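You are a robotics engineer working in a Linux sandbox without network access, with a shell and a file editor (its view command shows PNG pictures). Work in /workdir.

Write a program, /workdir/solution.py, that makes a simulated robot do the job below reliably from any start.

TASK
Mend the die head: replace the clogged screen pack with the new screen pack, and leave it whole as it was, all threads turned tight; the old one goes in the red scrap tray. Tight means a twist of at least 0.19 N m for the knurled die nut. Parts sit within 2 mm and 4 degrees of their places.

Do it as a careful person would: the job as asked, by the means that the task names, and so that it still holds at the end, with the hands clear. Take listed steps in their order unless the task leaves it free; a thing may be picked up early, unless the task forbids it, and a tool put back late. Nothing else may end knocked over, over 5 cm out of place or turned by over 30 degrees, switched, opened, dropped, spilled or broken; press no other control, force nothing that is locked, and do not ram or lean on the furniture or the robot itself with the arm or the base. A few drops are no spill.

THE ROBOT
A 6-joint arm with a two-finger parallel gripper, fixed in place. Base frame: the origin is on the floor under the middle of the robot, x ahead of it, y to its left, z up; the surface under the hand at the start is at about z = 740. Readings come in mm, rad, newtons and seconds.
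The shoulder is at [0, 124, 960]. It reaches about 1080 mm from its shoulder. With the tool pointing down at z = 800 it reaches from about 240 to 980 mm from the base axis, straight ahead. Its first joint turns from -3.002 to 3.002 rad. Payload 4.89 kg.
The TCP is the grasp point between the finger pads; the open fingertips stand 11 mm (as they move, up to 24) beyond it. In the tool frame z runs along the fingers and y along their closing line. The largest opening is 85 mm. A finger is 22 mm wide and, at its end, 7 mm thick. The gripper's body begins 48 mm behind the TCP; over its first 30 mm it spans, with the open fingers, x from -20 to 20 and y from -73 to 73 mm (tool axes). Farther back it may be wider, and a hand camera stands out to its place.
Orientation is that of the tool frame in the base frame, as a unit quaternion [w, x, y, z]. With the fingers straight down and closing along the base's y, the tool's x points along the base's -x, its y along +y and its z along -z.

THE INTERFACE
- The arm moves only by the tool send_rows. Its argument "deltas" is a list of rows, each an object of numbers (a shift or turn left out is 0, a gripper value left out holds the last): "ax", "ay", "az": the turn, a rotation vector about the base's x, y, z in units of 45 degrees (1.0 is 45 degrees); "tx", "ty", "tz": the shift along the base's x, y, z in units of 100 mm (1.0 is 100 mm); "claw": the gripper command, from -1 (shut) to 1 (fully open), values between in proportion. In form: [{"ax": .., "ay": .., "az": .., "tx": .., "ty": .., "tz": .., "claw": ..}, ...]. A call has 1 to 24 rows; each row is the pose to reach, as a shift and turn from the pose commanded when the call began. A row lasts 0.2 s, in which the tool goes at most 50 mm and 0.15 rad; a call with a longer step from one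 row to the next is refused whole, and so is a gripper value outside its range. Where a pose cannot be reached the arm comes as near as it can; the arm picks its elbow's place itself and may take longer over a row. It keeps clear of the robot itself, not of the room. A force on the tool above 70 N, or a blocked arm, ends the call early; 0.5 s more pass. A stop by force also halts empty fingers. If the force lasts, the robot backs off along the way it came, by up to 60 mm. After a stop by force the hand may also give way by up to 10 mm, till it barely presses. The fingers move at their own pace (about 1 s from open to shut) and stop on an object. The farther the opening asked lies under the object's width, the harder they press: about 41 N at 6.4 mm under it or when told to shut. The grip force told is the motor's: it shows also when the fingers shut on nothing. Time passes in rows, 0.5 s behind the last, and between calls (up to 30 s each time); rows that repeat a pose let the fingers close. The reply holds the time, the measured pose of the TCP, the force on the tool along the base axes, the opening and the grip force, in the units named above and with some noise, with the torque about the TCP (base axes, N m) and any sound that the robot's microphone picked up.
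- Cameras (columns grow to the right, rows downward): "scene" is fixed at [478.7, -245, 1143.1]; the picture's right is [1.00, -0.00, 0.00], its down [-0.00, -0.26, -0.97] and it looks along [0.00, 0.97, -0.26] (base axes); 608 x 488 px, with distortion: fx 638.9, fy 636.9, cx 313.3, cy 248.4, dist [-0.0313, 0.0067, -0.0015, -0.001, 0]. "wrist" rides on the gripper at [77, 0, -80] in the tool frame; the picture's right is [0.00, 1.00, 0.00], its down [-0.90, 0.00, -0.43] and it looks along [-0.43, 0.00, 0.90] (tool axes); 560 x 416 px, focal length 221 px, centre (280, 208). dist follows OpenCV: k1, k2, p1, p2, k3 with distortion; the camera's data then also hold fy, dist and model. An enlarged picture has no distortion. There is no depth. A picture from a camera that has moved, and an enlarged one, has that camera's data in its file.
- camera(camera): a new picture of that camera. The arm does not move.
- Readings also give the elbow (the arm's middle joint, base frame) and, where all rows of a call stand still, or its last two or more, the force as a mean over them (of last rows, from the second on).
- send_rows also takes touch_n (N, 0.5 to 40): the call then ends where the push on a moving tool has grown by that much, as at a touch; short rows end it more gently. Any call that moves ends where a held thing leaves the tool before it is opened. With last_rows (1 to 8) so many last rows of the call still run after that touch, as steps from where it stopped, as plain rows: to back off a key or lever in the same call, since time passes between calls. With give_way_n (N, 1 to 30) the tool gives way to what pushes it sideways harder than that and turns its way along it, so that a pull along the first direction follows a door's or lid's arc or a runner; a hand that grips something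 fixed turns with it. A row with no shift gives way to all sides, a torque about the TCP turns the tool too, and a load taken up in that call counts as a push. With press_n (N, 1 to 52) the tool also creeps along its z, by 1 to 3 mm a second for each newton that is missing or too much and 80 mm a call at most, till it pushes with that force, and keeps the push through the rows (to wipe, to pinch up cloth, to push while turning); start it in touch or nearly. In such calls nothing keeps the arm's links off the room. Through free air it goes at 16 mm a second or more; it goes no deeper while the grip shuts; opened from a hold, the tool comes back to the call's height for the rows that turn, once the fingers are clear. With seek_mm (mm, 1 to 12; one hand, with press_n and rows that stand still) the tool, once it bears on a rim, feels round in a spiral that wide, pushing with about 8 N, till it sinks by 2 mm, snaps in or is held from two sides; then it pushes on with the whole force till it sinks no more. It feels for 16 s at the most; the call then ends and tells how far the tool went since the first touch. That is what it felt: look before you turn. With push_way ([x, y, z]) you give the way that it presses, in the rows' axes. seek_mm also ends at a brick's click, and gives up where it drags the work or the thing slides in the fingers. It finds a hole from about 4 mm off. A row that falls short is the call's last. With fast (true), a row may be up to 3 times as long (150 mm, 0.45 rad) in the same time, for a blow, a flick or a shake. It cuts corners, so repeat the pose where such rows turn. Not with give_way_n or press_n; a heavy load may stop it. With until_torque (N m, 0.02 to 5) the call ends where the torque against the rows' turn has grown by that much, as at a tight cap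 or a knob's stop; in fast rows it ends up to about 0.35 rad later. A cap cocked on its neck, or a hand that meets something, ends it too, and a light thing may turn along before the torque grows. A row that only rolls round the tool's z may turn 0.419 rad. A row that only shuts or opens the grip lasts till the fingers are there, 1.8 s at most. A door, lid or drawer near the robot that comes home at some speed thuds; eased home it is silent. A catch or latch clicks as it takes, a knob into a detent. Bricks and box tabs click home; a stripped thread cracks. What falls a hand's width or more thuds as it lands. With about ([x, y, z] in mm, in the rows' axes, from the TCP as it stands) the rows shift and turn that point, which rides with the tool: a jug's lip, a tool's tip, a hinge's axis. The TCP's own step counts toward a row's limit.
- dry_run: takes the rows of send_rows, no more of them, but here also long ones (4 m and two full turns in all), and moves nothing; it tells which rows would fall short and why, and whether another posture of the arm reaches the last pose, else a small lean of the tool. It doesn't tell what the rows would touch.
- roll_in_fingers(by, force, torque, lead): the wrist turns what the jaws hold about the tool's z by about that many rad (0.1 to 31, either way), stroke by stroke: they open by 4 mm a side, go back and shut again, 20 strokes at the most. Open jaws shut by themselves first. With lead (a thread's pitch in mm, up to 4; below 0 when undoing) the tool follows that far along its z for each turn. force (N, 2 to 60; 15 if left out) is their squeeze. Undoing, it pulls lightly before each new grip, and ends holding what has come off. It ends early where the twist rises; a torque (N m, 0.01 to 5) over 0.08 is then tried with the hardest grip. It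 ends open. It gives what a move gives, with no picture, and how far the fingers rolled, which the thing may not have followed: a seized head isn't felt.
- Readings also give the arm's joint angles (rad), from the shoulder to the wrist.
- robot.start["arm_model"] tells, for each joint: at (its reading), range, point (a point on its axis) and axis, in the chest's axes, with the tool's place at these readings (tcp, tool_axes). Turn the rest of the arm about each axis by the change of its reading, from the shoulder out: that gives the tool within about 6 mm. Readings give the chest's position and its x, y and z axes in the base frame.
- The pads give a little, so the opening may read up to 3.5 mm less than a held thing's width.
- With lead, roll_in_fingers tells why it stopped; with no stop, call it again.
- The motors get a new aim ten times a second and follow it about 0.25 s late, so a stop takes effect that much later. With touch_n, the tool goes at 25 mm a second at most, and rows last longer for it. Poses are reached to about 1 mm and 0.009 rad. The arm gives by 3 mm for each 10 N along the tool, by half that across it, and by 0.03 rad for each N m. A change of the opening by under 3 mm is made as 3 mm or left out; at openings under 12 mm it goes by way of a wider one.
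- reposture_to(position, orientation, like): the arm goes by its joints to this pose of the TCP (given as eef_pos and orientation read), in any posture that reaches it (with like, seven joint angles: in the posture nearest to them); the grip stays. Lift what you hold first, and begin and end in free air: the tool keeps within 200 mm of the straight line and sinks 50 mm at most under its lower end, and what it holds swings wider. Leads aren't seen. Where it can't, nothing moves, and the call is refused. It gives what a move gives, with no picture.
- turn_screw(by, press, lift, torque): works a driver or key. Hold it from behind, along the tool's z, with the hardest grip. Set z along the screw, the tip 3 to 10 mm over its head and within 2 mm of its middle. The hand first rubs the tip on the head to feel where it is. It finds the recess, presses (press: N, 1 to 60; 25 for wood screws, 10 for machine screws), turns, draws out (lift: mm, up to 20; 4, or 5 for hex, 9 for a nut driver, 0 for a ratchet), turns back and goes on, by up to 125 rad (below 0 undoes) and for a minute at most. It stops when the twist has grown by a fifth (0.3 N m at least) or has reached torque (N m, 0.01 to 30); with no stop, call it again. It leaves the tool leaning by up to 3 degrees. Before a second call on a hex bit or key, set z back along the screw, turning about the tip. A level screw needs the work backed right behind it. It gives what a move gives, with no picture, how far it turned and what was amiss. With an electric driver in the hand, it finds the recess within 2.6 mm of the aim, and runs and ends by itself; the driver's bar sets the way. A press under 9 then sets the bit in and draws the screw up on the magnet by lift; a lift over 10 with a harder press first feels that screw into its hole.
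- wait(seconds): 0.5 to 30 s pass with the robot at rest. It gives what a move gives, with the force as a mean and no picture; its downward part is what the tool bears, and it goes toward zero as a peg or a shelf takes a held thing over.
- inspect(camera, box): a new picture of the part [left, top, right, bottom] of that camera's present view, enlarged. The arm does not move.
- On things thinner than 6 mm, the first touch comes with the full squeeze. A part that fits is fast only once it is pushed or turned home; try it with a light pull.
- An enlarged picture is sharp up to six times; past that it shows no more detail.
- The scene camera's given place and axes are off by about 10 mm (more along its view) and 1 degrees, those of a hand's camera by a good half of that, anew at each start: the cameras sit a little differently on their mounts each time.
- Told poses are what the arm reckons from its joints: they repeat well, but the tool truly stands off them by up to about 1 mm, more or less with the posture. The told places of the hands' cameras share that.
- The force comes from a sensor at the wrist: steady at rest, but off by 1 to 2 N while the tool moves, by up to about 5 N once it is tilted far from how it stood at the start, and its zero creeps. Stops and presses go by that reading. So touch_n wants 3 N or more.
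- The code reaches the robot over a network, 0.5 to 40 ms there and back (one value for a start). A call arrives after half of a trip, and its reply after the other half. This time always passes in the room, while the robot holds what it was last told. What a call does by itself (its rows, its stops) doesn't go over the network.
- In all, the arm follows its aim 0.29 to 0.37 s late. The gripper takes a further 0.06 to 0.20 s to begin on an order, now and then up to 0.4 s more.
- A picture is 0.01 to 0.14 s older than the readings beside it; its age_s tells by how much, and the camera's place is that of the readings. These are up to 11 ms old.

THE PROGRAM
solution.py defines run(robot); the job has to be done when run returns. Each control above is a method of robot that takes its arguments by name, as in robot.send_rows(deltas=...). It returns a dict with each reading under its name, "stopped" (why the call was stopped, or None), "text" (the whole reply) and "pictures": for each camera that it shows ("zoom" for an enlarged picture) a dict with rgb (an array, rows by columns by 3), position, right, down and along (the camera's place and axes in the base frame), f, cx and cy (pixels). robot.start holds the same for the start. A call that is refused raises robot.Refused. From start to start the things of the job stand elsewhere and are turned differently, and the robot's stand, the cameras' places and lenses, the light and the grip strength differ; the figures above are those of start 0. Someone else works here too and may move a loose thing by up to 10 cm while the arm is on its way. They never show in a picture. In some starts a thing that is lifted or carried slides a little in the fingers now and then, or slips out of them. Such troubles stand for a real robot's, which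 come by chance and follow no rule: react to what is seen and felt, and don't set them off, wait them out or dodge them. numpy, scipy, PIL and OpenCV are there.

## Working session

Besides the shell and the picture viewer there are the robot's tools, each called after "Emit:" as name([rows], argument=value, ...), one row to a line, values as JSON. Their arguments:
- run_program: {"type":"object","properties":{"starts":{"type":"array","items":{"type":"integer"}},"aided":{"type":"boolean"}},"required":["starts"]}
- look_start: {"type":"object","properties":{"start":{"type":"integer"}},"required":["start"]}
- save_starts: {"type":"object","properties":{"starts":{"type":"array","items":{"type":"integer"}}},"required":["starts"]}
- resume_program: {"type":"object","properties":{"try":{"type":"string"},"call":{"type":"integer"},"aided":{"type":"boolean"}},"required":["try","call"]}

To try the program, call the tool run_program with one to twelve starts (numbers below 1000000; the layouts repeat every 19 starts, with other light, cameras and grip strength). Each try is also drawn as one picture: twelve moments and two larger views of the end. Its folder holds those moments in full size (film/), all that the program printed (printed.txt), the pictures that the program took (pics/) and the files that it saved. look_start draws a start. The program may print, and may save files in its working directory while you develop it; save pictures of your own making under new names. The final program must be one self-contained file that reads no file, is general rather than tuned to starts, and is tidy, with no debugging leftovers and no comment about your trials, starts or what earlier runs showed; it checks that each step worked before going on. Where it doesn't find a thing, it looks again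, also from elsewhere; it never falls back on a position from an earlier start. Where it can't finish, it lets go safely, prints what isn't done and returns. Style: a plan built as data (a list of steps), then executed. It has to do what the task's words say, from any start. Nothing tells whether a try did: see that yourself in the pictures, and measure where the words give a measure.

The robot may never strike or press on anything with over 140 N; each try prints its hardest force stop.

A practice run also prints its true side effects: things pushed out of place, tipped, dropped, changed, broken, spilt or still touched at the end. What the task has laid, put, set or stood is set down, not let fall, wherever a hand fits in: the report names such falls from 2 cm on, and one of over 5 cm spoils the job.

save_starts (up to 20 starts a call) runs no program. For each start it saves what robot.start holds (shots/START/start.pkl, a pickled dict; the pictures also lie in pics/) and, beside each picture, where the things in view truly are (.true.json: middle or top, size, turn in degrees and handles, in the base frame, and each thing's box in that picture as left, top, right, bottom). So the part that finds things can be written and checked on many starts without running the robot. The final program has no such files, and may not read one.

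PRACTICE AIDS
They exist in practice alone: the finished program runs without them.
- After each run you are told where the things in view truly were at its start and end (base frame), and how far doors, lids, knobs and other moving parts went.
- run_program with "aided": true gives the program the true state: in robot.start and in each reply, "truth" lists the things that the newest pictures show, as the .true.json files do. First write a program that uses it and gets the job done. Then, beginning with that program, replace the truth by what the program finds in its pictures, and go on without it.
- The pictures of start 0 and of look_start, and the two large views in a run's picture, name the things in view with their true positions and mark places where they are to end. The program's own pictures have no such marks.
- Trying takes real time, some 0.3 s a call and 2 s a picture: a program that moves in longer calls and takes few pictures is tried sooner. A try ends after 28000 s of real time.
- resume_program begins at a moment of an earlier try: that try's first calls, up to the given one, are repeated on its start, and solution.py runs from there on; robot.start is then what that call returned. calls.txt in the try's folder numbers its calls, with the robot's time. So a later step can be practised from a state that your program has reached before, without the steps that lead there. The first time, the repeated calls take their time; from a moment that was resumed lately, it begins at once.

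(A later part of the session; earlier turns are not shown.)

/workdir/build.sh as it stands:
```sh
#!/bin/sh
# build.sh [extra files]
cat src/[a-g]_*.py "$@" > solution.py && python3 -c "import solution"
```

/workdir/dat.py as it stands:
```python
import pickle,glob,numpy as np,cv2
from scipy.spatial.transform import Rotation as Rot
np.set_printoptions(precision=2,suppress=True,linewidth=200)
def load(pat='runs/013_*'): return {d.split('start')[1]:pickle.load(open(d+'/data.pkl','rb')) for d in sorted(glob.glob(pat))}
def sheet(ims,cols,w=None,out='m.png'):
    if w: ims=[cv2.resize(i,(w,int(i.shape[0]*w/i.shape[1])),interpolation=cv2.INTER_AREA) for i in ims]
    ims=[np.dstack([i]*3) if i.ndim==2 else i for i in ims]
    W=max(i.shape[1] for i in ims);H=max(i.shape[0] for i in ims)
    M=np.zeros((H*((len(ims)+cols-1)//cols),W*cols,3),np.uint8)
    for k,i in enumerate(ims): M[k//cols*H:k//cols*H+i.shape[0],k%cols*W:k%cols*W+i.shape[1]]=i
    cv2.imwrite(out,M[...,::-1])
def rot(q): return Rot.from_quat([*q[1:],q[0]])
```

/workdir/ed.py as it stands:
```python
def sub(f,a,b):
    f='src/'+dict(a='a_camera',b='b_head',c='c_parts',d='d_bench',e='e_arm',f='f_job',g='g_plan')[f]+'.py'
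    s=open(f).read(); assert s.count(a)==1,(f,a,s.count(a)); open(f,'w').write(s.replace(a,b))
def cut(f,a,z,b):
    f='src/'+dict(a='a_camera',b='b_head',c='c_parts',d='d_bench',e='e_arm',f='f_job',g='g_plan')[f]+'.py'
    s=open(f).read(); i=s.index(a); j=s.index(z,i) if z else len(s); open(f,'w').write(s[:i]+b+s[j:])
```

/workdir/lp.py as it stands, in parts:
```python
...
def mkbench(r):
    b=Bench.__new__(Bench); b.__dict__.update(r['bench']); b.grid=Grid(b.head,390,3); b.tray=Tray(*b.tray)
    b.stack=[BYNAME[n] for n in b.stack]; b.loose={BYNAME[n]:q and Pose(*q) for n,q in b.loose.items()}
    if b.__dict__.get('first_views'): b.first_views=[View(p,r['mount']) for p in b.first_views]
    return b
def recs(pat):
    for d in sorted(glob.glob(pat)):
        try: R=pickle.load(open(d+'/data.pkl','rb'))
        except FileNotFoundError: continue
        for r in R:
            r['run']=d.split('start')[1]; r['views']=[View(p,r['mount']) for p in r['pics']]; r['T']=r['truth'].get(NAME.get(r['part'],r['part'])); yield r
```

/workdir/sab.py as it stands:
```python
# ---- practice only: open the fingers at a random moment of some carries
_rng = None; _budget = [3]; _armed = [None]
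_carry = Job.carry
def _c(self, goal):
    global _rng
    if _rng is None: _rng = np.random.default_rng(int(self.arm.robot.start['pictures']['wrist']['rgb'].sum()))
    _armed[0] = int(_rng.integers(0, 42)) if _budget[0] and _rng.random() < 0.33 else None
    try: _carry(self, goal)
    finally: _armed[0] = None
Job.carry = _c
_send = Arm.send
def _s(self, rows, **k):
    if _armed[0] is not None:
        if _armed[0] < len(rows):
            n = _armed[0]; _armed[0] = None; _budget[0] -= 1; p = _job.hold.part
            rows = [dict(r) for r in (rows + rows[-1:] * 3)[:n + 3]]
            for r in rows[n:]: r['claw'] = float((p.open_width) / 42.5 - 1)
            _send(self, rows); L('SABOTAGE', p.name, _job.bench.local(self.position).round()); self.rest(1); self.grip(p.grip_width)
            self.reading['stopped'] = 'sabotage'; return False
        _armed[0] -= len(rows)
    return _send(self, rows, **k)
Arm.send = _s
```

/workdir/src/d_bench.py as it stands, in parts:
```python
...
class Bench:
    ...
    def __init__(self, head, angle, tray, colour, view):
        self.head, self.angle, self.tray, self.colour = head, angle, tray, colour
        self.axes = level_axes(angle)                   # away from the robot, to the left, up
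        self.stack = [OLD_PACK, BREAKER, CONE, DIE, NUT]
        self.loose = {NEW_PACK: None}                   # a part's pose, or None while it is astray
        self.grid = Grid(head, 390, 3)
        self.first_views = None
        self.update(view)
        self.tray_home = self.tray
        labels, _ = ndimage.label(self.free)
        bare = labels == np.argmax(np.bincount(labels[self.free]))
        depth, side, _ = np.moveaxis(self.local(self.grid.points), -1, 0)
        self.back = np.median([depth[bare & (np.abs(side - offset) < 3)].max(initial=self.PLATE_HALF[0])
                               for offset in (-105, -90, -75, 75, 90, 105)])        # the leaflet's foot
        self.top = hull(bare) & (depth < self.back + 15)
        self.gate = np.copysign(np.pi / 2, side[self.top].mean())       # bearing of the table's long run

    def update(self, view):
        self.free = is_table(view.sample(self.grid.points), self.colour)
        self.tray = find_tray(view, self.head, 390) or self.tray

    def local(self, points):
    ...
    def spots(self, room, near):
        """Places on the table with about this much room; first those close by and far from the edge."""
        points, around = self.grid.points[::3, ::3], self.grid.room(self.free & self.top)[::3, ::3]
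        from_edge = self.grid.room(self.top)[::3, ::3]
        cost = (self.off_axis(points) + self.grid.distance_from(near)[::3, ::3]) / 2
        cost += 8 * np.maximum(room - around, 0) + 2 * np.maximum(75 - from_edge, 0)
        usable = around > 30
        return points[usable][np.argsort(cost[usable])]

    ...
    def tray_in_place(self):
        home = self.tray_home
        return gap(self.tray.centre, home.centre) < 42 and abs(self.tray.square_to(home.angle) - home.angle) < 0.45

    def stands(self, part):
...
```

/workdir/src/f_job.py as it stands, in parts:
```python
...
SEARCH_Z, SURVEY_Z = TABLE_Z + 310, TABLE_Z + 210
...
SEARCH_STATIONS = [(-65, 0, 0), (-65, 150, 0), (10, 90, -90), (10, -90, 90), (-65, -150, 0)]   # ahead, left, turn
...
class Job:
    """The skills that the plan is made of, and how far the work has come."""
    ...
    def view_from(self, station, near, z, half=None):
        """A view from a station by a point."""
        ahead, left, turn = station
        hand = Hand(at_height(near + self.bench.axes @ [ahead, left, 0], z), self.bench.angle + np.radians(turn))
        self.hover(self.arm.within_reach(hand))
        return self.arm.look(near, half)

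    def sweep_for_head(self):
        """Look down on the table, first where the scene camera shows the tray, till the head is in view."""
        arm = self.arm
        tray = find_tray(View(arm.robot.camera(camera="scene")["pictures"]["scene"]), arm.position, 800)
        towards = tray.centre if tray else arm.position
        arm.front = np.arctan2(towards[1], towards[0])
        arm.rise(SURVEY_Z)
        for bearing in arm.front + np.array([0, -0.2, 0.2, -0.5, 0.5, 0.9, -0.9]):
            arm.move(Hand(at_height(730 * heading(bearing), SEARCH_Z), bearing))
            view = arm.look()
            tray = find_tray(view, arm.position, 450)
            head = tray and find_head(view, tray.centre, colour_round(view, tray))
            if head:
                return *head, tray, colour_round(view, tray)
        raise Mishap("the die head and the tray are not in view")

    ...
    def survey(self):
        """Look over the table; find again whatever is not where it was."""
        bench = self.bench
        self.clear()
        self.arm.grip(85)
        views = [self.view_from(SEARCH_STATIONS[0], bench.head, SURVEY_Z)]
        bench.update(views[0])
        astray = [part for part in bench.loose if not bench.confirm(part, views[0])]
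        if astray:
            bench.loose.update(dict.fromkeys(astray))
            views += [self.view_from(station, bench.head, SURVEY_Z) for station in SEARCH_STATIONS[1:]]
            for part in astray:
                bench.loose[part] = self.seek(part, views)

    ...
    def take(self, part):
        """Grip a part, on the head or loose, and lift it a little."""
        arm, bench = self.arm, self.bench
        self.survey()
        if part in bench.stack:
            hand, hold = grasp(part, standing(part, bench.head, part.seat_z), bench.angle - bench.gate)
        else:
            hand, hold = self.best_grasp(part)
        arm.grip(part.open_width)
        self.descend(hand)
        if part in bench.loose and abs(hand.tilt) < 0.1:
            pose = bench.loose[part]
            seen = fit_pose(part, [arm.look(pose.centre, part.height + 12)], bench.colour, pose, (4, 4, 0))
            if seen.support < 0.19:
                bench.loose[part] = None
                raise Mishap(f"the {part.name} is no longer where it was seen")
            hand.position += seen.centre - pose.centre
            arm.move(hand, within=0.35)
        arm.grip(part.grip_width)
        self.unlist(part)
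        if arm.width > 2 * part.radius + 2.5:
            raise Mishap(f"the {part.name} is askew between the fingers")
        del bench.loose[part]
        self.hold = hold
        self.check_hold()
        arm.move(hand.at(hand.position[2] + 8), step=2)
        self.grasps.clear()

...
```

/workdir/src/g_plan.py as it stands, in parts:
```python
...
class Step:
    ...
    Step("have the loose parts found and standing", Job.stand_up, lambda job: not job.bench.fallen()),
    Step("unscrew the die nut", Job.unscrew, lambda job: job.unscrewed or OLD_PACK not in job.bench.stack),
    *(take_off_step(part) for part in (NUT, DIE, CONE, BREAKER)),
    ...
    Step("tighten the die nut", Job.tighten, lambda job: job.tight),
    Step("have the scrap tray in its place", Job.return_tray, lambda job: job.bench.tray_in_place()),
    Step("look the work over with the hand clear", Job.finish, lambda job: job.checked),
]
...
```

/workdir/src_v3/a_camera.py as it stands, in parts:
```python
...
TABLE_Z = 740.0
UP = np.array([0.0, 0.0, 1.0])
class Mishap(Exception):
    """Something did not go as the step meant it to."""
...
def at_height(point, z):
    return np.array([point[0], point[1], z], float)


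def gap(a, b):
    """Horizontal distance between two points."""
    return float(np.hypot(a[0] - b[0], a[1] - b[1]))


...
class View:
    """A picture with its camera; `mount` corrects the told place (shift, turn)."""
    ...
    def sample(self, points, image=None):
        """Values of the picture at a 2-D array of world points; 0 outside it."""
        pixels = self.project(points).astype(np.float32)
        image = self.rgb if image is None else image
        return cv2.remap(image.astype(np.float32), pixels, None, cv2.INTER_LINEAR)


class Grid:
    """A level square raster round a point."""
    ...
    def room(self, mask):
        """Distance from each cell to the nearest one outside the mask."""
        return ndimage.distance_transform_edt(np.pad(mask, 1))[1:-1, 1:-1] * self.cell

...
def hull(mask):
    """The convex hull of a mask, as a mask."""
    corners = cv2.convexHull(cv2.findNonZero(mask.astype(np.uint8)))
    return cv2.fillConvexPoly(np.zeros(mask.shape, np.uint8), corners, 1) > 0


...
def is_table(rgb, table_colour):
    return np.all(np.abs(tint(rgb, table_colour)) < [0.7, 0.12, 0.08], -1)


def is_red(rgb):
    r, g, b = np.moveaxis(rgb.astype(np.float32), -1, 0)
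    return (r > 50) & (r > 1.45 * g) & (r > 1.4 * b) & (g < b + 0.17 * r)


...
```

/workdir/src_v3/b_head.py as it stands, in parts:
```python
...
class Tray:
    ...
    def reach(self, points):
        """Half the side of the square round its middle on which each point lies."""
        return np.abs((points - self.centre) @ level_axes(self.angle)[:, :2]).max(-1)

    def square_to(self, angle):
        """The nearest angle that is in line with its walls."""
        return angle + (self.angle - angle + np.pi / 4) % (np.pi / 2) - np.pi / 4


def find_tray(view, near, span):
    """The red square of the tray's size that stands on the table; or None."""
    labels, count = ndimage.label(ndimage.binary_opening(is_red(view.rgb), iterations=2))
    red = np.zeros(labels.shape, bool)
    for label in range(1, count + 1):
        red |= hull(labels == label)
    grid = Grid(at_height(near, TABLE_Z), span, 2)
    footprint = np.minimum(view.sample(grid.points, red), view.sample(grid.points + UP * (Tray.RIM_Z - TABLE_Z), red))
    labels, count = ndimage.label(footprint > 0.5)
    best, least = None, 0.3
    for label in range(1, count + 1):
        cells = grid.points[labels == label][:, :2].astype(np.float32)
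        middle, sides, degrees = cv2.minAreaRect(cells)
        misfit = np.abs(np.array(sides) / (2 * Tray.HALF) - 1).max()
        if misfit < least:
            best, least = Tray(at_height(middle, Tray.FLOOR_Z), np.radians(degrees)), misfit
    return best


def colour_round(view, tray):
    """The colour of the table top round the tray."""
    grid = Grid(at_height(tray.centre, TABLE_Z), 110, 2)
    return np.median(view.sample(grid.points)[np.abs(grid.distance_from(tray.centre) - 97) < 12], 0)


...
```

```bash
cd /workdir; python3 - <<'E'
from ed import *
cut('b','def find_tray(view, near, span):','def colour_round','''def red_patches(view, grid):
    """The footprints, as sets of grid points, of red things as tall as the tray."""
    labels, count = ndimage.label(ndimage.binary_opening(is_red(view.rgb), iterations=2))
    red = np.zeros(labels.shape, bool)
    for label in range(1, count + 1):
        red |= hull(labels == label)
    footprint = np.minimum(view.sample(grid.points, red), view.sample(grid.points + UP * (Tray.RIM_Z - TABLE_Z), red))
    labels, count = ndimage.label(footprint > 0.5)
    return [grid.points[labels == label] for label in range(1, count + 1)]


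def find_tray(views, near, span):
    """The red square in these views that best fits the tray's size; or None."""
    grid = Grid(at_height(near, TABLE_Z), span, 2)
    best, least = None, 0.3
    for patch in (patch for view in views for patch in red_patches(view, grid)):
        middle, sides, degrees = cv2.minAreaRect(patch[:, :2].astype(np.float32))
        misfit = np.abs(np.array(sides) / (2 * Tray.HALF) - 1).max()
        if misfit < least:
            best, least = Tray(at_height(middle, Tray.FLOOR_Z), np.radians(degrees)), misfit
    return best


''')
sub('d','''        self.update(view)
''','''        self.update([view])
''')
sub('d','''    def update(self, view):
        self.free = is_table(view.sample(self.grid.points), self.colour)
        self.tray = find_tray(view, self.head, 390) or self.tray
''','''    def update(self, views):
        self.free = is_table(views[0].sample(self.grid.points), self.colour)
        tray = find_tray(views, self.head, 450)
        self.tray, self.tray_seen = tray or self.tray, tray is not None
''')
sub('d','''        points, around = self.grid.points[::3, ::3], self.grid.room(self.free & self.top)[::3, ::3]
''','''        vacant = self.free & self.top & (self.tray_home.reach(self.grid.points) > Tray.HALF)
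        points, around = self.grid.points[::3, ::3], self.grid.room(vacant)[::3, ::3]
''')
sub('d','''        home = self.tray_home
        return gap(self.tray.centre, home.centre) < 42 and abs(self.tray.square_to(home.angle) - home.angle) < 0.45
''','''        tray, home = self.tray, self.tray_home
        turn = tray.square_to(home.angle) - home.angle
        return self.tray_seen and gap(tray.centre, home.centre) < 42 and abs(turn) < 0.45
''')
sub('f','find_tray(View(arm.robot.camera(camera="scene")["pictures"]["scene"]), arm','find_tray([View(arm.robot.camera(camera="scene")["pictures"]["scene"])], arm')
sub('f','find_tray(view, arm.position, 450)','find_tray([view], arm.position, 450)')
sub('f','''        bench.update(views[0])
''','''        bench.update(views)
''')
sub('f','''        if astray:
            bench.loose.update(dict.fromkeys(astray))
            views += [self.view_from(station, bench.head, SURVEY_Z) for station in SEARCH_STATIONS[1:]]
''','''        if astray or not bench.tray_in_place():
            bench.loose.update(dict.fromkeys(astray))
            views += [self.view_from(station, bench.head, SURVEY_Z) for station in SEARCH_STATIONS[1:]]
            bench.update(views)
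''')
sub('f','''        self.survey()
        start = at_wall''','''        self.survey()
        if not bench.tray_seen:
            raise Mishap("the scrap tray is not to be seen")
        start = at_wall''')
t='''    Step("have the scrap tray in its place", Job.return_tray, lambda job: job.bench.tray_in_place()),
'''
sub('g',t,'')
sub('g','''    Step("unscrew the die nut"''',t+'''    Step("unscrew the die nut"''')
E
cat > t23.py <<'E'
from lp import *
cv2.setNumThreads(1)
o=[]
for r in recs('runs/02[569]_*'):
    if r['kind']!='search' or len(r['arg'])>1 and r['run']!='4037': continue
    b=mkbench(r); T=r['truth'].get('die scrap'); 
    if T is None: continue
    t0=find_tray(r['views'][:1],b.head,450); t=find_tray(r['views'],b.head,450)
    e=lambda t: t and (round(gap(t.centre,T['centre']),1),round(np.degrees(t.square_to(np.radians(T['yaw'])))-T['yaw']))
    o.append((r['run'],round(r['t']),e(t0),e(t)))
print(len(o)); print([x for x in o if x[2] is None or x[3] is None or max(x[2][0],x[3][0])>3.5 or max(abs(x[2][1]),abs(x[3][1]))>3])
print(np.percentile([x[3][0] for x in o if x[3]],[50,90]),np.percentile([x[2][0] for x in o if x[2]],[50,90]))
E
OMP_NUM_THREADS=1 timeout 500 python3 t23.py
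```

```text
Traceback (most recent call last):
  File "/workdir/t23.py", line 10, in <module>
    o.append((r['run'],round(r['t']),e(t0),e(t)))
                                     ~^^^^
  File "/workdir/t23.py", line 9, in <lambda>
    e=lambda t: t and (round(gap(t.centre,T['centre']),1),round(np.degrees(t.square_to(np.radians(T['yaw'])))-T['yaw']))
                                          ~^^^^^^^^^^
KeyError: 'centre'
```

```bash
cd /workdir; sed -i "s/get('die scrap')/get('red scrap tray')/" t23.py; OMP_NUM_THREADS=1 timeout 500 python3 t23.py
```

```text
141
[('4024', 1114, None, None), ('4024', 1120, None, None), ('4024', 1120, None, None), ('4024', 1189, None, None), ('4024', 1209, None, None), ('4024', 1264, None, None), ('4024', 1264, None, None), ('4024', 1329, None, None), ('4024', 1349, None, None), ('4024', 1405, None, None), ('4024', 1510, None, None), ('4024', 1619, None, None), ('4024', 1678, None, None), ('4024', 1678, None, None), ('4024', 1745, None, None), ('4024', 1768, None, None), ('4024', 1792, None, None), ('4024', 1815, None, None), ('4024', 1838, None, None), ('4024', 1862, None, None), ('4024', 1888, None, None), ('4024', 1911, None, None), ('4024', 1935, None, None), ('4024', 1959, None, None), ('4024', 1982, None, None), ('4037', 271, None, (0.8, 1)), ('4037', 308, None, (0.8, 1)), ('4037', 342, None, (0.8, 1)), ('4037', 377, None, (0.8, 1)), ('4037', 515, None, (0.9, -2)), ('4037', 718, None, (0.9, 0)), ('4037', 846, None, (1.0, 0)), ('4037', 952, None, (0.9, 1)), ('4037', 1056, None, (1.2, 0))]
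[0.9  1.45] [1.  1.9]
```

```bash
cd /workdir; ./build.sh dev.py sab.py
```

```text
(no output)
```

Emit:
run_program(starts=[4037,4015,4029,4043,4044], aided=true)

```text
start 4037: the program ran to its end; ended at 1906 s after 1088 calls; force stops 0; side effects: none; picture: runs/030_start4037/film.png
truly, at the start (base frame, mm): new screen pack middle [627.0, 455.0, 748.0], turned -31.0 degrees; brass die middle [584.0, 561.0, 848.0], turned -45.0 degrees; knurled die nut middle [584.0, 561.0, 811.0], turned -45.0 degrees; die scrap top [409.0, 704.0, 744.0], turned -34.0 degrees; yellow sensor lead middle [205.0, 817.0, 743.0]; yellow sensor plug middle [85.0, 906.0, 746.0], turned -139.0 degrees; yellow sensor plug middle [116.0, 937.0, 746.0], turned -139.0 degrees
truly, at the end (base frame, mm): new screen pack middle [585.0, 560.0, 796.0], turned 179.0 degrees; brass die middle [585.0, 561.0, 848.0], turned -43.0 degrees; knurled die nut middle [584.0, 561.0, 811.0], turned 104.0 degrees; clogged screen pack middle [411.0, 705.0, 752.0], turned -33.0 degrees; die scrap top [410.0, 705.0, 744.0], turned -34.0 degrees; die head leaflet middle [742.0, 653.0, 873.0], turned -46.0 degrees; red scrap tray middle [410.0, 705.0, 755.0], turned -34.0 degrees
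take off the die nut: a move was stopped: sabotage
have the loose parts found and standing: a move was stopped: stopped in row 18: the force on the tool changed by as much as was asked; the commanded pose now lies on the row's line, as far along as the tool got
take off the breaker plate: a move was stopped: sabotage
have the loose parts found and standing: a move was stopped: sabotage
have the loose parts found and standing: the breaker plate is not in the fingers
nut tightened to 0.51 N m
done: the die head is whole, with the new screen pack in it

start 4015: the program ran to its end; ended at 1586 s after 928 calls; force stops 0; side effects: none; picture: runs/030_start4015/film.png
truly, at the start (base frame, mm): new screen pack middle [591.0, 489.0, 748.0], turned 60.0 degrees; brass die middle [620.0, 596.0, 848.0], turned -45.0 degrees; knurled die nut middle [620.0, 596.0, 811.0], turned -45.0 degrees; die scrap top [468.0, 651.0, 744.0], turned -29.0 degrees
truly, at the end (base frame, mm): new screen pack middle [620.0, 596.0, 796.0], turned -60.0 degrees; breaker plate middle [620.0, 596.0, 810.0], turned -45.0 degrees; brass die middle [620.0, 596.0, 848.0], turned -35.0 degrees; knurled die nut middle [620.0, 596.0, 811.0], turned 58.0 degrees; clogged screen pack middle [470.0, 652.0, 752.0], turned -30.0 degrees; die scrap top [468.0, 652.0, 744.0], turned -29.0 degrees; red scrap tray middle [468.0, 652.0, 755.0], turned -29.0 degrees; die head leaflet middle [758.0, 703.0, 873.0], turned -42.0 degrees
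take off the die nut: a move was stopped: sabotage
seat the brass die: a move was stopped: sabotage
nut tightened to 0.49 N m
done: the die head is whole, with the new screen pack in it

start 4029: the program ran to its end; ended at 1386 s after 839 calls; force stops 0; side effects: none; picture: runs/030_start4029/film.png
truly, at the start (base frame, mm): new screen pack middle [621.0, 477.0, 748.0], turned 150.0 degrees; brass die middle [549.0, 667.0, 848.0], turned -45.0 degrees; knurled die nut middle [549.0, 667.0, 811.0], turned -45.0 degrees; die scrap top [384.0, 770.0, 744.0], turned -45.0 degrees
truly, at the end (base frame, mm): brass die middle [550.0, 666.0, 848.0], turned -45.0 degrees; knurled die nut middle [549.0, 667.0, 811.0], turned -81.0 degrees; clogged screen pack middle [363.0, 781.0, 752.0], turned -30.0 degrees; die scrap top [349.0, 788.0, 744.0], turned -32.0 degrees; die head leaflet middle [691.0, 769.0, 873.0], turned -48.0 degrees; red scrap tray middle [349.0, 788.0, 755.0], turned -32.0 degrees
take off the die nut: a move was stopped: sabotage
take off the breaker plate: a move was stopped: sabotage
regroup: a move was stopped: stopped in row 2: the held thing left the tool; the commanded pose is now the measured one
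seat the die nut: a move was stopped: sabotage
have the loose parts found and standing: the arm does not get to its pose
nut tightened to 0.43 N m
done: the die head is whole, with the new screen pack in it

start 4043: the program ran to its end; ended at 1630 s after 989 calls; force stops 0; side effects: none; picture: runs/030_start4043/film.png
truly, at the start (base frame, mm): new screen pack middle [625.0, 491.0, 748.0], turned 23.0 degrees; brass die middle [584.0, 632.0, 848.0], turned -45.0 degrees; knurled die nut middle [584.0, 632.0, 811.0], turned -45.0 degrees
truly, at the end (base frame, mm): brass die middle [585.0, 631.0, 848.0], turned -47.0 degrees; knurled die nut middle [584.0, 632.0, 811.0], turned 118.0 degrees; clogged screen pack middle [436.0, 757.0, 752.0], turned -65.0 degrees; die scrap top [435.0, 759.0, 744.0], turned -59.0 degrees; die head leaflet middle [660.0, 810.0, 873.0], turned -41.0 degrees; red scrap tray middle [435.0, 759.0, 755.0], turned -59.0 degrees
take off the flow cone: a move was stopped: sabotage
take off the breaker plate: a move was stopped: sabotage
put the clogged screen pack in the scrap tray: a move was stopped: sabotage
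nut tightened to 0.47 N m
done: the die head is whole, with the new screen pack in it

start 4044: the program ran to its end; ended at 1205 s after 743 calls; force stops 0; side effects: none; picture: runs/030_start4044/film.png
truly, at the start (base frame, mm): new screen pack middle [664.0, 384.0, 748.0], turned 146.0 degrees; brass die middle [655.0, 561.0, 848.0], turned -45.0 degrees; knurled die nut middle [655.0, 561.0, 811.0], turned -45.0 degrees; die scrap top [447.0, 645.0, 744.0], turned -30.0 degrees; red scrap tray middle [447.0, 645.0, 755.0], turned -30.0 degrees; yellow sensor lead middle [276.0, 817.0, 743.0]
truly, at the end (base frame, mm): brass die middle [655.0, 561.0, 848.0], turned -45.0 degrees; knurled die nut middle [655.0, 561.0, 811.0], turned 135.0 degrees; clogged screen pack middle [447.0, 645.0, 752.0], turned -30.0 degrees; die scrap top [447.0, 645.0, 744.0], turned -30.0 degrees; die head leaflet middle [767.0, 684.0, 873.0], turned -49.0 degrees; red scrap tray middle [447.0, 645.0, 755.0], turned -30.0 degrees
take off the flow cone: a move was stopped: sabotage
seat the new screen pack: the new screen pack is no longer where it was seen
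nut tightened to 0.62 N m
done: the die head is whole, with the new screen pack in it
```

```bash
cd /workdir; ./build.sh; rm -rf src_v4; cp -r src src_v4; awk 'length>120{print FILENAME": "FNR": "length}' solution.py; grep -n "open(\|pickle\|truth\|sabot\|debug" solution.py; python3 - <<'E'
import ast,re
s=open('solution.py').read(); t=ast.parse(s); names=set()
for n in ast.walk(t):
    if isinstance(n,(ast.FunctionDef,ast.ClassDef)): names.add(n.name)
    elif isinstance(n,ast.Name) and isinstance(n.ctx,ast.Store): names.add(n.id)
    elif isinstance(n,ast.Attribute) and isinstance(n.ctx,ast.Store): names.add(n.attr)
    elif isinstance(n,ast.arg): names.add(n.arg)
    elif isinstance(n,ast.alias): names.add(n.asname or n.name)
print('unused:',[n for n in names if len(re.findall(r'\b'+re.escape(n)+r'\b',s))<2])
E
sed -n '/^PLAN = /,/^MAX_ACT/p' solution.py; md5sum solution.py
```

```text
unused: []
PLAN = [
    Step("find the die head", Job.locate_head, lambda job: job.bench is not None),
    Step("have the loose parts found and standing", Job.stand_up, lambda job: not job.bench.fallen()),
    Step("have the scrap tray in its place", Job.return_tray, lambda job: job.bench.tray_in_place()),
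    Step("unscrew the die nut", Job.unscrew, lambda job: job.unscrewed or OLD_PACK not in job.bench.stack),
    *(take_off_step(part) for part in (NUT, DIE, CONE, BREAKER)),
    Step("put the clogged screen pack in the scrap tray", Job.scrap, lambda job: job.bench.in_tray(OLD_PACK)),
    *(seat_step(part) for part in (NEW_PACK, BREAKER, CONE, DIE, NUT)),
    Step("tighten the die nut", Job.tighten, lambda job: job.tight),
    Step("look the work over with the hand clear", Job.finish, lambda job: job.checked),
]
MAX_ACTIONS, MISHAPS_PER_STEP = 70, 8
1f952c455e877186fdda5045e7170c25  solution.py
```

Emit:
run_program(starts=[5021,5022,5023,5024,5025,5026,5027,5028,5029,5030])

```text
start 5021: the program ran to its end; ended at 6060 s after 2417 calls; force stops 0; side effects: none; picture: runs/031_start5021/film.png
truly, at the start (base frame, mm): new screen pack middle [518.0, 652.0, 748.0], turned 0.0 degrees; brass die middle [620.0, 596.0, 848.0], turned -45.0 degrees; knurled die nut middle [620.0, 596.0, 811.0], turned -45.0 degrees; die scrap top [452.0, 742.0, 744.0], turned -43.0 degrees; red scrap tray middle [452.0, 742.0, 755.0], turned -43.0 degrees
truly, at the end (base frame, mm): brass die middle [619.0, 597.0, 848.0], turned -90.0 degrees; knurled die nut middle [620.0, 596.0, 811.0], turned -150.0 degrees; clogged screen pack middle [448.0, 747.0, 752.0], turned -43.0 degrees; die scrap top [439.0, 753.0, 744.0], turned -41.0 degrees; die head leaflet middle [766.0, 705.0, 873.0], turned -48.0 degrees; red scrap tray middle [439.0, 753.0, 755.0], turned -41.0 degrees
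seat the die nut: the die nut is not in the fingers
nut tightened to 0.57 N m
done: the die head is whole, with the new screen pack in it

start 5022: the program ran to its end; ended at 1073 s after 668 calls; force stops 0; side effects: none; picture: runs/031_start5022/film.png
truly, at the start (base frame, mm): new screen pack middle [591.0, 489.0, 748.0], turned 60.0 degrees; brass die middle [620.0, 596.0, 848.0], turned -45.0 degrees; knurled die nut middle [620.0, 596.0, 811.0], turned -45.0 degrees; die scrap top [468.0, 651.0, 744.0], turned -29.0 degrees
truly, at the end (base frame, mm): brass die middle [620.0, 596.0, 848.0], turned -31.0 degrees; knurled die nut middle [620.0, 596.0, 811.0], turned 119.0 degrees; clogged screen pack middle [468.0, 650.0, 752.0], turned -29.0 degrees; die scrap top [468.0, 651.0, 744.0], turned -29.0 degrees; red scrap tray middle [468.0, 651.0, 755.0], turned -29.0 degrees; die head leaflet middle [758.0, 703.0, 873.0], turned -42.0 degrees
seat the new screen pack: the new screen pack is no longer where it was seen
nut tightened to 0.62 N m
done: the die head is whole, with the new screen pack in it

start 5023: the program ran to its end; ended at 884 s after 565 calls; force stops 0; side effects: none; picture: runs/031_start5023/film.png
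truly, at the start (base frame, mm): new screen pack middle [712.0, 485.0, 748.0], turned 1.0 degrees; brass die middle [690.0, 597.0, 848.0], turned -45.0 degrees; knurled die nut middle [690.0, 597.0, 811.0], turned -45.0 degrees
truly, at the end (base frame, mm): brass die middle [691.0, 597.0, 848.0], turned -45.0 degrees; knurled die nut middle [690.0, 597.0, 811.0], turned 119.0 degrees; clogged screen pack middle [553.0, 694.0, 752.0], turned -58.0 degrees; die scrap top [552.0, 694.0, 744.0], turned -58.0 degrees; die head leaflet middle [821.0, 698.0, 873.0], turned -49.0 degrees; red scrap tray middle [552.0, 694.0, 755.0], turned -58.0 degrees
nut tightened to 0.48 N m
done: the die head is whole, with the new screen pack in it

start 5024: the program ran to its end; ended at 854 s after 538 calls; force stops 0; side effects: none; picture: runs/031_start5024/film.png
truly, at the start (base frame, mm): new screen pack middle [649.0, 565.0, 748.0], turned -84.0 degrees; brass die middle [549.0, 667.0, 848.0], turned -45.0 degrees; knurled die nut middle [549.0, 667.0, 811.0], turned -45.0 degrees; die scrap top [392.0, 804.0, 744.0], turned -31.0 degrees
truly, at the end (base frame, mm): brass die middle [550.0, 667.0, 848.0], turned -45.0 degrees; knurled die nut middle [549.0, 667.0, 811.0], turned 134.0 degrees; clogged screen pack middle [392.0, 804.0, 752.0], turned -31.0 degrees; die scrap top [392.0, 804.0, 744.0], turned -31.0 degrees; die head leaflet middle [713.0, 772.0, 873.0], turned -43.0 degrees; red scrap tray middle [392.0, 804.0, 755.0], turned -31.0 degrees
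nut tightened to 0.65 N m
done: the die head is whole, with the new screen pack in it

start 5025: the program ran to its end; ended at 898 s after 572 calls; force stops 0; side effects: none; picture: runs/031_start5025/film.png
truly, at the start (base frame, mm): new screen pack middle [626.0, 455.0, 748.0], turned -31.0 degrees; brass die middle [584.0, 561.0, 848.0], turned -45.0 degrees; knurled die nut middle [584.0, 561.0, 811.0], turned -45.0 degrees
truly, at the end (base frame, mm): new screen pack middle [585.0, 561.0, 796.0], turned 179.0 degrees; brass die middle [585.0, 561.0, 848.0], turned -45.0 degrees; knurled die nut middle [584.0, 561.0, 811.0], turned 150.0 degrees; clogged screen pack middle [409.0, 703.0, 752.0], turned -34.0 degrees; die scrap top [409.0, 705.0, 744.0], turned -34.0 degrees; die head leaflet middle [742.0, 653.0, 873.0], turned -46.0 degrees; red scrap tray middle [409.0, 705.0, 755.0], turned -34.0 degrees
nut tightened to 0.61 N m
done: the die head is whole, with the new screen pack in it

start 5026: the program ran to its end; ended at 891 s after 545 calls; force stops 0; side effects: none; picture: runs/031_start5026/film.png
truly, at the start (base frame, mm): new screen pack middle [673.0, 524.0, 748.0], turned -156.0 degrees; brass die middle [549.0, 667.0, 848.0], turned -45.0 degrees; knurled die nut middle [549.0, 667.0, 811.0], turned -45.0 degrees; die scrap top [386.0, 781.0, 744.0], turned -21.0 degrees
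truly, at the end (base frame, mm): brass die middle [549.0, 667.0, 848.0], turned -44.0 degrees; knurled die nut middle [549.0, 667.0, 811.0], turned 136.0 degrees; clogged screen pack middle [387.0, 781.0, 752.0], turned -22.0 degrees; die scrap top [386.0, 781.0, 744.0], turned -21.0 degrees; die head leaflet middle [701.0, 781.0, 873.0], turned -42.0 degrees; red scrap tray middle [386.0, 781.0, 755.0], turned -21.0 degrees
nut tightened to 0.56 N m
done: the die head is whole, with the new screen pack in it

start 5027: the program ran to its end; ended at 867 s after 553 calls; force stops 0; side effects: none; picture: runs/031_start5027/film.png
truly, at the start (base frame, mm): new screen pack middle [747.0, 564.0, 748.0], turned 80.0 degrees; brass die middle [655.0, 632.0, 848.0], turned -45.0 degrees; knurled die nut middle [655.0, 632.0, 811.0], turned -45.0 degrees; die scrap top [445.0, 740.0, 744.0], turned -59.0 degrees
truly, at the end (base frame, mm): new screen pack middle [655.0, 632.0, 796.0], turned -115.0 degrees; brass die middle [655.0, 632.0, 848.0], turned -41.0 degrees; knurled die nut middle [655.0, 632.0, 811.0], turned 135.0 degrees; clogged screen pack middle [446.0, 741.0, 752.0], turned -59.0 degrees; die scrap top [445.0, 740.0, 744.0], turned -59.0 degrees; die head leaflet middle [786.0, 739.0, 873.0], turned -46.0 degrees; red scrap tray middle [445.0, 740.0, 755.0], turned -59.0 degrees
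nut tightened to 0.57 N m
done: the die head is whole, with the new screen pack in it

start 5028: the program ran to its end; ended at 992 s after 692 calls; force stops 0; side effects: none; picture: runs/031_start5028/film.png
truly, at the start (base frame, mm): new screen pack middle [609.0, 648.0, 748.0], turned 46.0 degrees; brass die middle [690.0, 596.0, 848.0], turned -45.0 degrees; knurled die nut middle [690.0, 596.0, 811.0], turned -45.0 degrees; die scrap top [550.0, 715.0, 744.0], turned -45.0 degrees
truly, at the end (base frame, mm): new screen pack middle [609.0, 648.0, 748.0], turned 46.0 degrees; breaker plate middle [690.0, 596.0, 810.0], turned -45.0 degrees; flow cone middle [593.0, 782.0, 756.0], turned 90.0 degrees; brass die middle [616.0, 530.0, 758.0], turned 45.0 degrees; knurled die nut middle [755.0, 492.0, 777.0], turned -83.0 degrees; clogged screen pack middle [690.0, 596.0, 796.0], turned -45.0 degrees; die scrap top [529.0, 731.0, 744.0], turned -36.0 degrees; red scrap tray middle [529.0, 731.0, 755.0], turned -36.0 degrees; die head leaflet middle [832.0, 711.0, 873.0], turned -47.0 degrees; white sensor lead middle [385.0, 927.0, 743.0]; yellow sensor lead middle [311.0, 853.0, 743.0]; empty spool middle [894.0, 1012.0, 963.0], turned -45.0 degrees; empty spool middle [754.0, 1153.0, 963.0], turned 138.0 degrees; empty spool middle [824.0, 1082.0, 791.0], turned -45.0 degrees; white sensor plug middle [297.0, 1047.0, 746.0], turned 67.0 degrees; white sensor plug middle [266.0, 1016.0, 746.0], turned -153.0 degrees
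take off the flow cone: a move was stopped: stopped in row 6: the held thing left the tool; the commanded pose is now the measured one
have the loose parts found and standing: a move was stopped: stopped in row 11: the force on the tool changed by as much as was asked; the commanded pose now lies on the row's line, as far along as the tool got
have the loose parts found and standing: a move was stopped: stopped in row 10: the force on the tool changed by as much as was asked; the commanded pose now lies on the row's line, as far along as the tool got
have the loose parts found and standing: a move was stopped: stopped in row 11: the force on the tool changed by as much as was asked; the commanded pose now lies on the row's line, as far along as the tool got
have the loose parts found and standing: a move was stopped: stopped in row 10: the force on the tool changed by as much as was asked; the commanded pose now lies on the row's line, as far along as the tool got
have the loose parts found and standing: a move was stopped: stopped in row 10: the force on the tool changed by as much as was asked; the commanded pose now lies on the row's line, as far along as the tool got
have the loose parts found and standing: a move was stopped: stopped in row 11: the force on the tool changed by as much as was asked; the commanded pose now lies on the row's line, as far along as the tool got
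have the loose parts found and standing: a move was stopped: stopped in row 10: the force on the tool changed by as much as was asked; the commanded pose now lies on the row's line, as far along as the tool got
have the loose parts found and standing: a move was stopped: stopped in row 10: the force on the tool changed by as much as was asked; the commanded pose now lies on the row's line, as far along as the tool got
NOT DONE: have the loose parts found and standing; take off the breaker plate; put the clogged screen pack in the scrap tray; seat the new screen pack; seat the breaker plate; seat the flow cone; seat the brass die; seat the die nut; tighten the die nut; look the work over with the hand clear

start 5029: the program ran to its end; ended at 873 s after 566 calls; force stops 0; side effects: none; picture: runs/031_start5029/film.png
truly, at the start (base frame, mm): new screen pack middle [790.0, 423.0, 748.0], turned 82.0 degrees; brass die middle [655.0, 561.0, 848.0], turned -45.0 degrees; knurled die nut middle [655.0, 561.0, 811.0], turned -45.0 degrees
truly, at the end (base frame, mm): brass die middle [655.0, 561.0, 848.0], turned -45.0 degrees; knurled die nut middle [655.0, 561.0, 811.0], turned 154.0 degrees; clogged screen pack middle [502.0, 613.0, 752.0], turned -23.0 degrees; die scrap top [501.0, 613.0, 744.0], turned -24.0 degrees; red scrap tray middle [501.0, 613.0, 755.0], turned -24.0 degrees; die head leaflet middle [823.0, 669.0, 873.0], turned -46.0 degrees
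nut tightened to 0.47 N m
done: the die head is whole, with the new screen pack in it

start 5030: the program ran to its end; ended at 904 s after 539 calls; force stops 0; side effects: none; picture: runs/031_start5030/film.png
truly, at the start (base frame, mm): new screen pack middle [710.0, 469.0, 748.0], turned -1.0 degrees; brass die middle [620.0, 667.0, 848.0], turned -45.0 degrees; knurled die nut middle [620.0, 667.0, 811.0], turned -45.0 degrees; die scrap top [449.0, 755.0, 744.0], turned -39.0 degrees
truly, at the end (base frame, mm): new screen pack middle [620.0, 667.0, 796.0], turned -166.0 degrees; brass die middle [620.0, 667.0, 848.0], turned -45.0 degrees; knurled die nut middle [620.0, 667.0, 811.0], turned 135.0 degrees; clogged screen pack middle [449.0, 755.0, 752.0], turned -39.0 degrees; die scrap top [449.0, 755.0, 744.0], turned -39.0 degrees; die head leaflet middle [719.0, 794.0, 873.0], turned -44.0 degrees; red scrap tray middle [449.0, 755.0, 755.0], turned -39.0 degrees
nut tightened to 0.53 N m
done: the die head is whole, with the new screen pack in it
```

```bash
cd /workdir; md5sum solution.py; ls runs | tail -15; ls runs/031_* | head -60; cat dat.py | head -60
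```

```text
1f952c455e877186fdda5045e7170c25  solution.py
030_start4015
030_start4029
030_start4037
030_start4043
030_start4044
031_start5021
031_start5022
031_start5023
031_start5024
031_start5025
031_start5026
031_start5027
031_start5028
031_start5029
031_start5030
runs/031_start5021:
calls.txt
film
film.png
pics
printed.txt
solution.py

runs/031_start5022:
calls.txt
film
film.png
pics
printed.txt
solution.py

runs/031_start5023:
calls.txt
film
film.png
pics
printed.txt
solution.py

runs/031_start5024:
calls.txt
film
film.png
pics
printed.txt
solution.py

runs/031_start5025:
calls.txt
film
film.png
pics
printed.txt
solution.py

runs/031_start5026:
calls.txt
film
film.png
pics
printed.txt
solution.py

runs/031_start5027:
calls.txt
film
film.png
pics
printed.txt
solution.py

runs/031_start5028:
calls.txt
film
film.png
import pickle,glob,numpy as np,cv2
from scipy.spatial.transform import Rotation as Rot
np.set_printoptions(precision=2,suppress=True,linewidth=200)
def load(pat='runs/013_*'): return {d.split('start')[1]:pickle.load(open(d+'/data.pkl','rb')) for d in sorted(glob.glob(pat))}
def sheet(ims,cols,w=None,out='m.png'):
    if w: ims=[cv2.resize(i,(w,int(i.shape[0]*w/i.shape[1])),interpolation=cv2.INTER_AREA) for i in ims]
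    ims=[np.dstack([i]*3) if i.ndim==2 else i for i in ims]
    W=max(i.shape[1] for i in ims);H=max(i.shape[0] for i in ims)
    M=np.zeros((H*((len(ims)+cols-1)//cols),W*cols,3),np.uint8)
    for k,i in enumerate(ims): M[k//cols*H:k//cols*H+i.shape[0],k%cols*W:k%cols*W+i.shape[1]]=i
    cv2.imwrite(out,M[...,::-1])
def rot(q): return Rot.from_quat([*q[1:],q[0]])
```

```bash
cd /workdir; python3 -c "
import cv2,glob,dat
ims=[cv2.imread(d+'/film.png')[600:,690:1230][...,::-1] for d in sorted(glob.glob('runs/031_*'))]
print(cv2.imread('runs/031_start5021/film.png').shape)
dat.sheet(ims,4,out='m.png')
"; cat runs/031_start5028/printed.txt; echo ------; cat runs/031_start5021/printed.txt; wc -l src/*.py
```

```text
(1000, 1280, 3)
take off the flow cone: a move was stopped: stopped in row 6: the held thing left the tool; the commanded pose is now the measured one
have the loose parts found and standing: a move was stopped: stopped in row 11: the force on the tool changed by as much as was asked; the commanded pose now lies on the row's line, as far along as the tool got
have the loose parts found and standing: a move was stopped: stopped in row 10: the force on the tool changed by as much as was asked; the commanded pose now lies on the row's line, as far along as the tool got
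have the loose parts found and standing: a move was stopped: stopped in row 11: the force on the tool changed by as much as was asked; the commanded pose now lies on the row's line, as far along as the tool got
have the loose parts found and standing: a move was stopped: stopped in row 10: the force on the tool changed by as much as was asked; the commanded pose now lies on the row's line, as far along as the tool got
have the loose parts found and standing: a move was stopped: stopped in row 10: the force on the tool changed by as much as was asked; the commanded pose now lies on the row's line, as far along as the tool got
have the loose parts found and standing: a move was stopped: stopped in row 11: the force on the tool changed by as much as was asked; the commanded pose now lies on the row's line, as far along as the tool got
have the loose parts found and standing: a move was stopped: stopped in row 10: the force on the tool changed by as much as was asked; the commanded pose now lies on the row's line, as far along as the tool got
have the loose parts found and standing: a move was stopped: stopped in row 10: the force on the tool changed by as much as was asked; the commanded pose now lies on the row's line, as far along as the tool got
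NOT DONE: have the loose parts found and standing; take off the breaker plate; put the clogged screen pack in the scrap tray; seat the new screen pack; seat the breaker plate; seat the flow cone; seat the brass die; seat the die nut; tighten the die nut; look the work over with the hand clear
------
seat the die nut: the die nut is not in the fingers
nut tightened to 0.57 N m
done: the die head is whole, with the new screen pack in it
  130 src/a_camera.py
  141 src/b_head.py
  206 src/c_parts.py
  177 src/d_bench.py
  231 src/e_arm.py
  448 src/f_job.py
   64 src/g_plan.py
 1397 total
```

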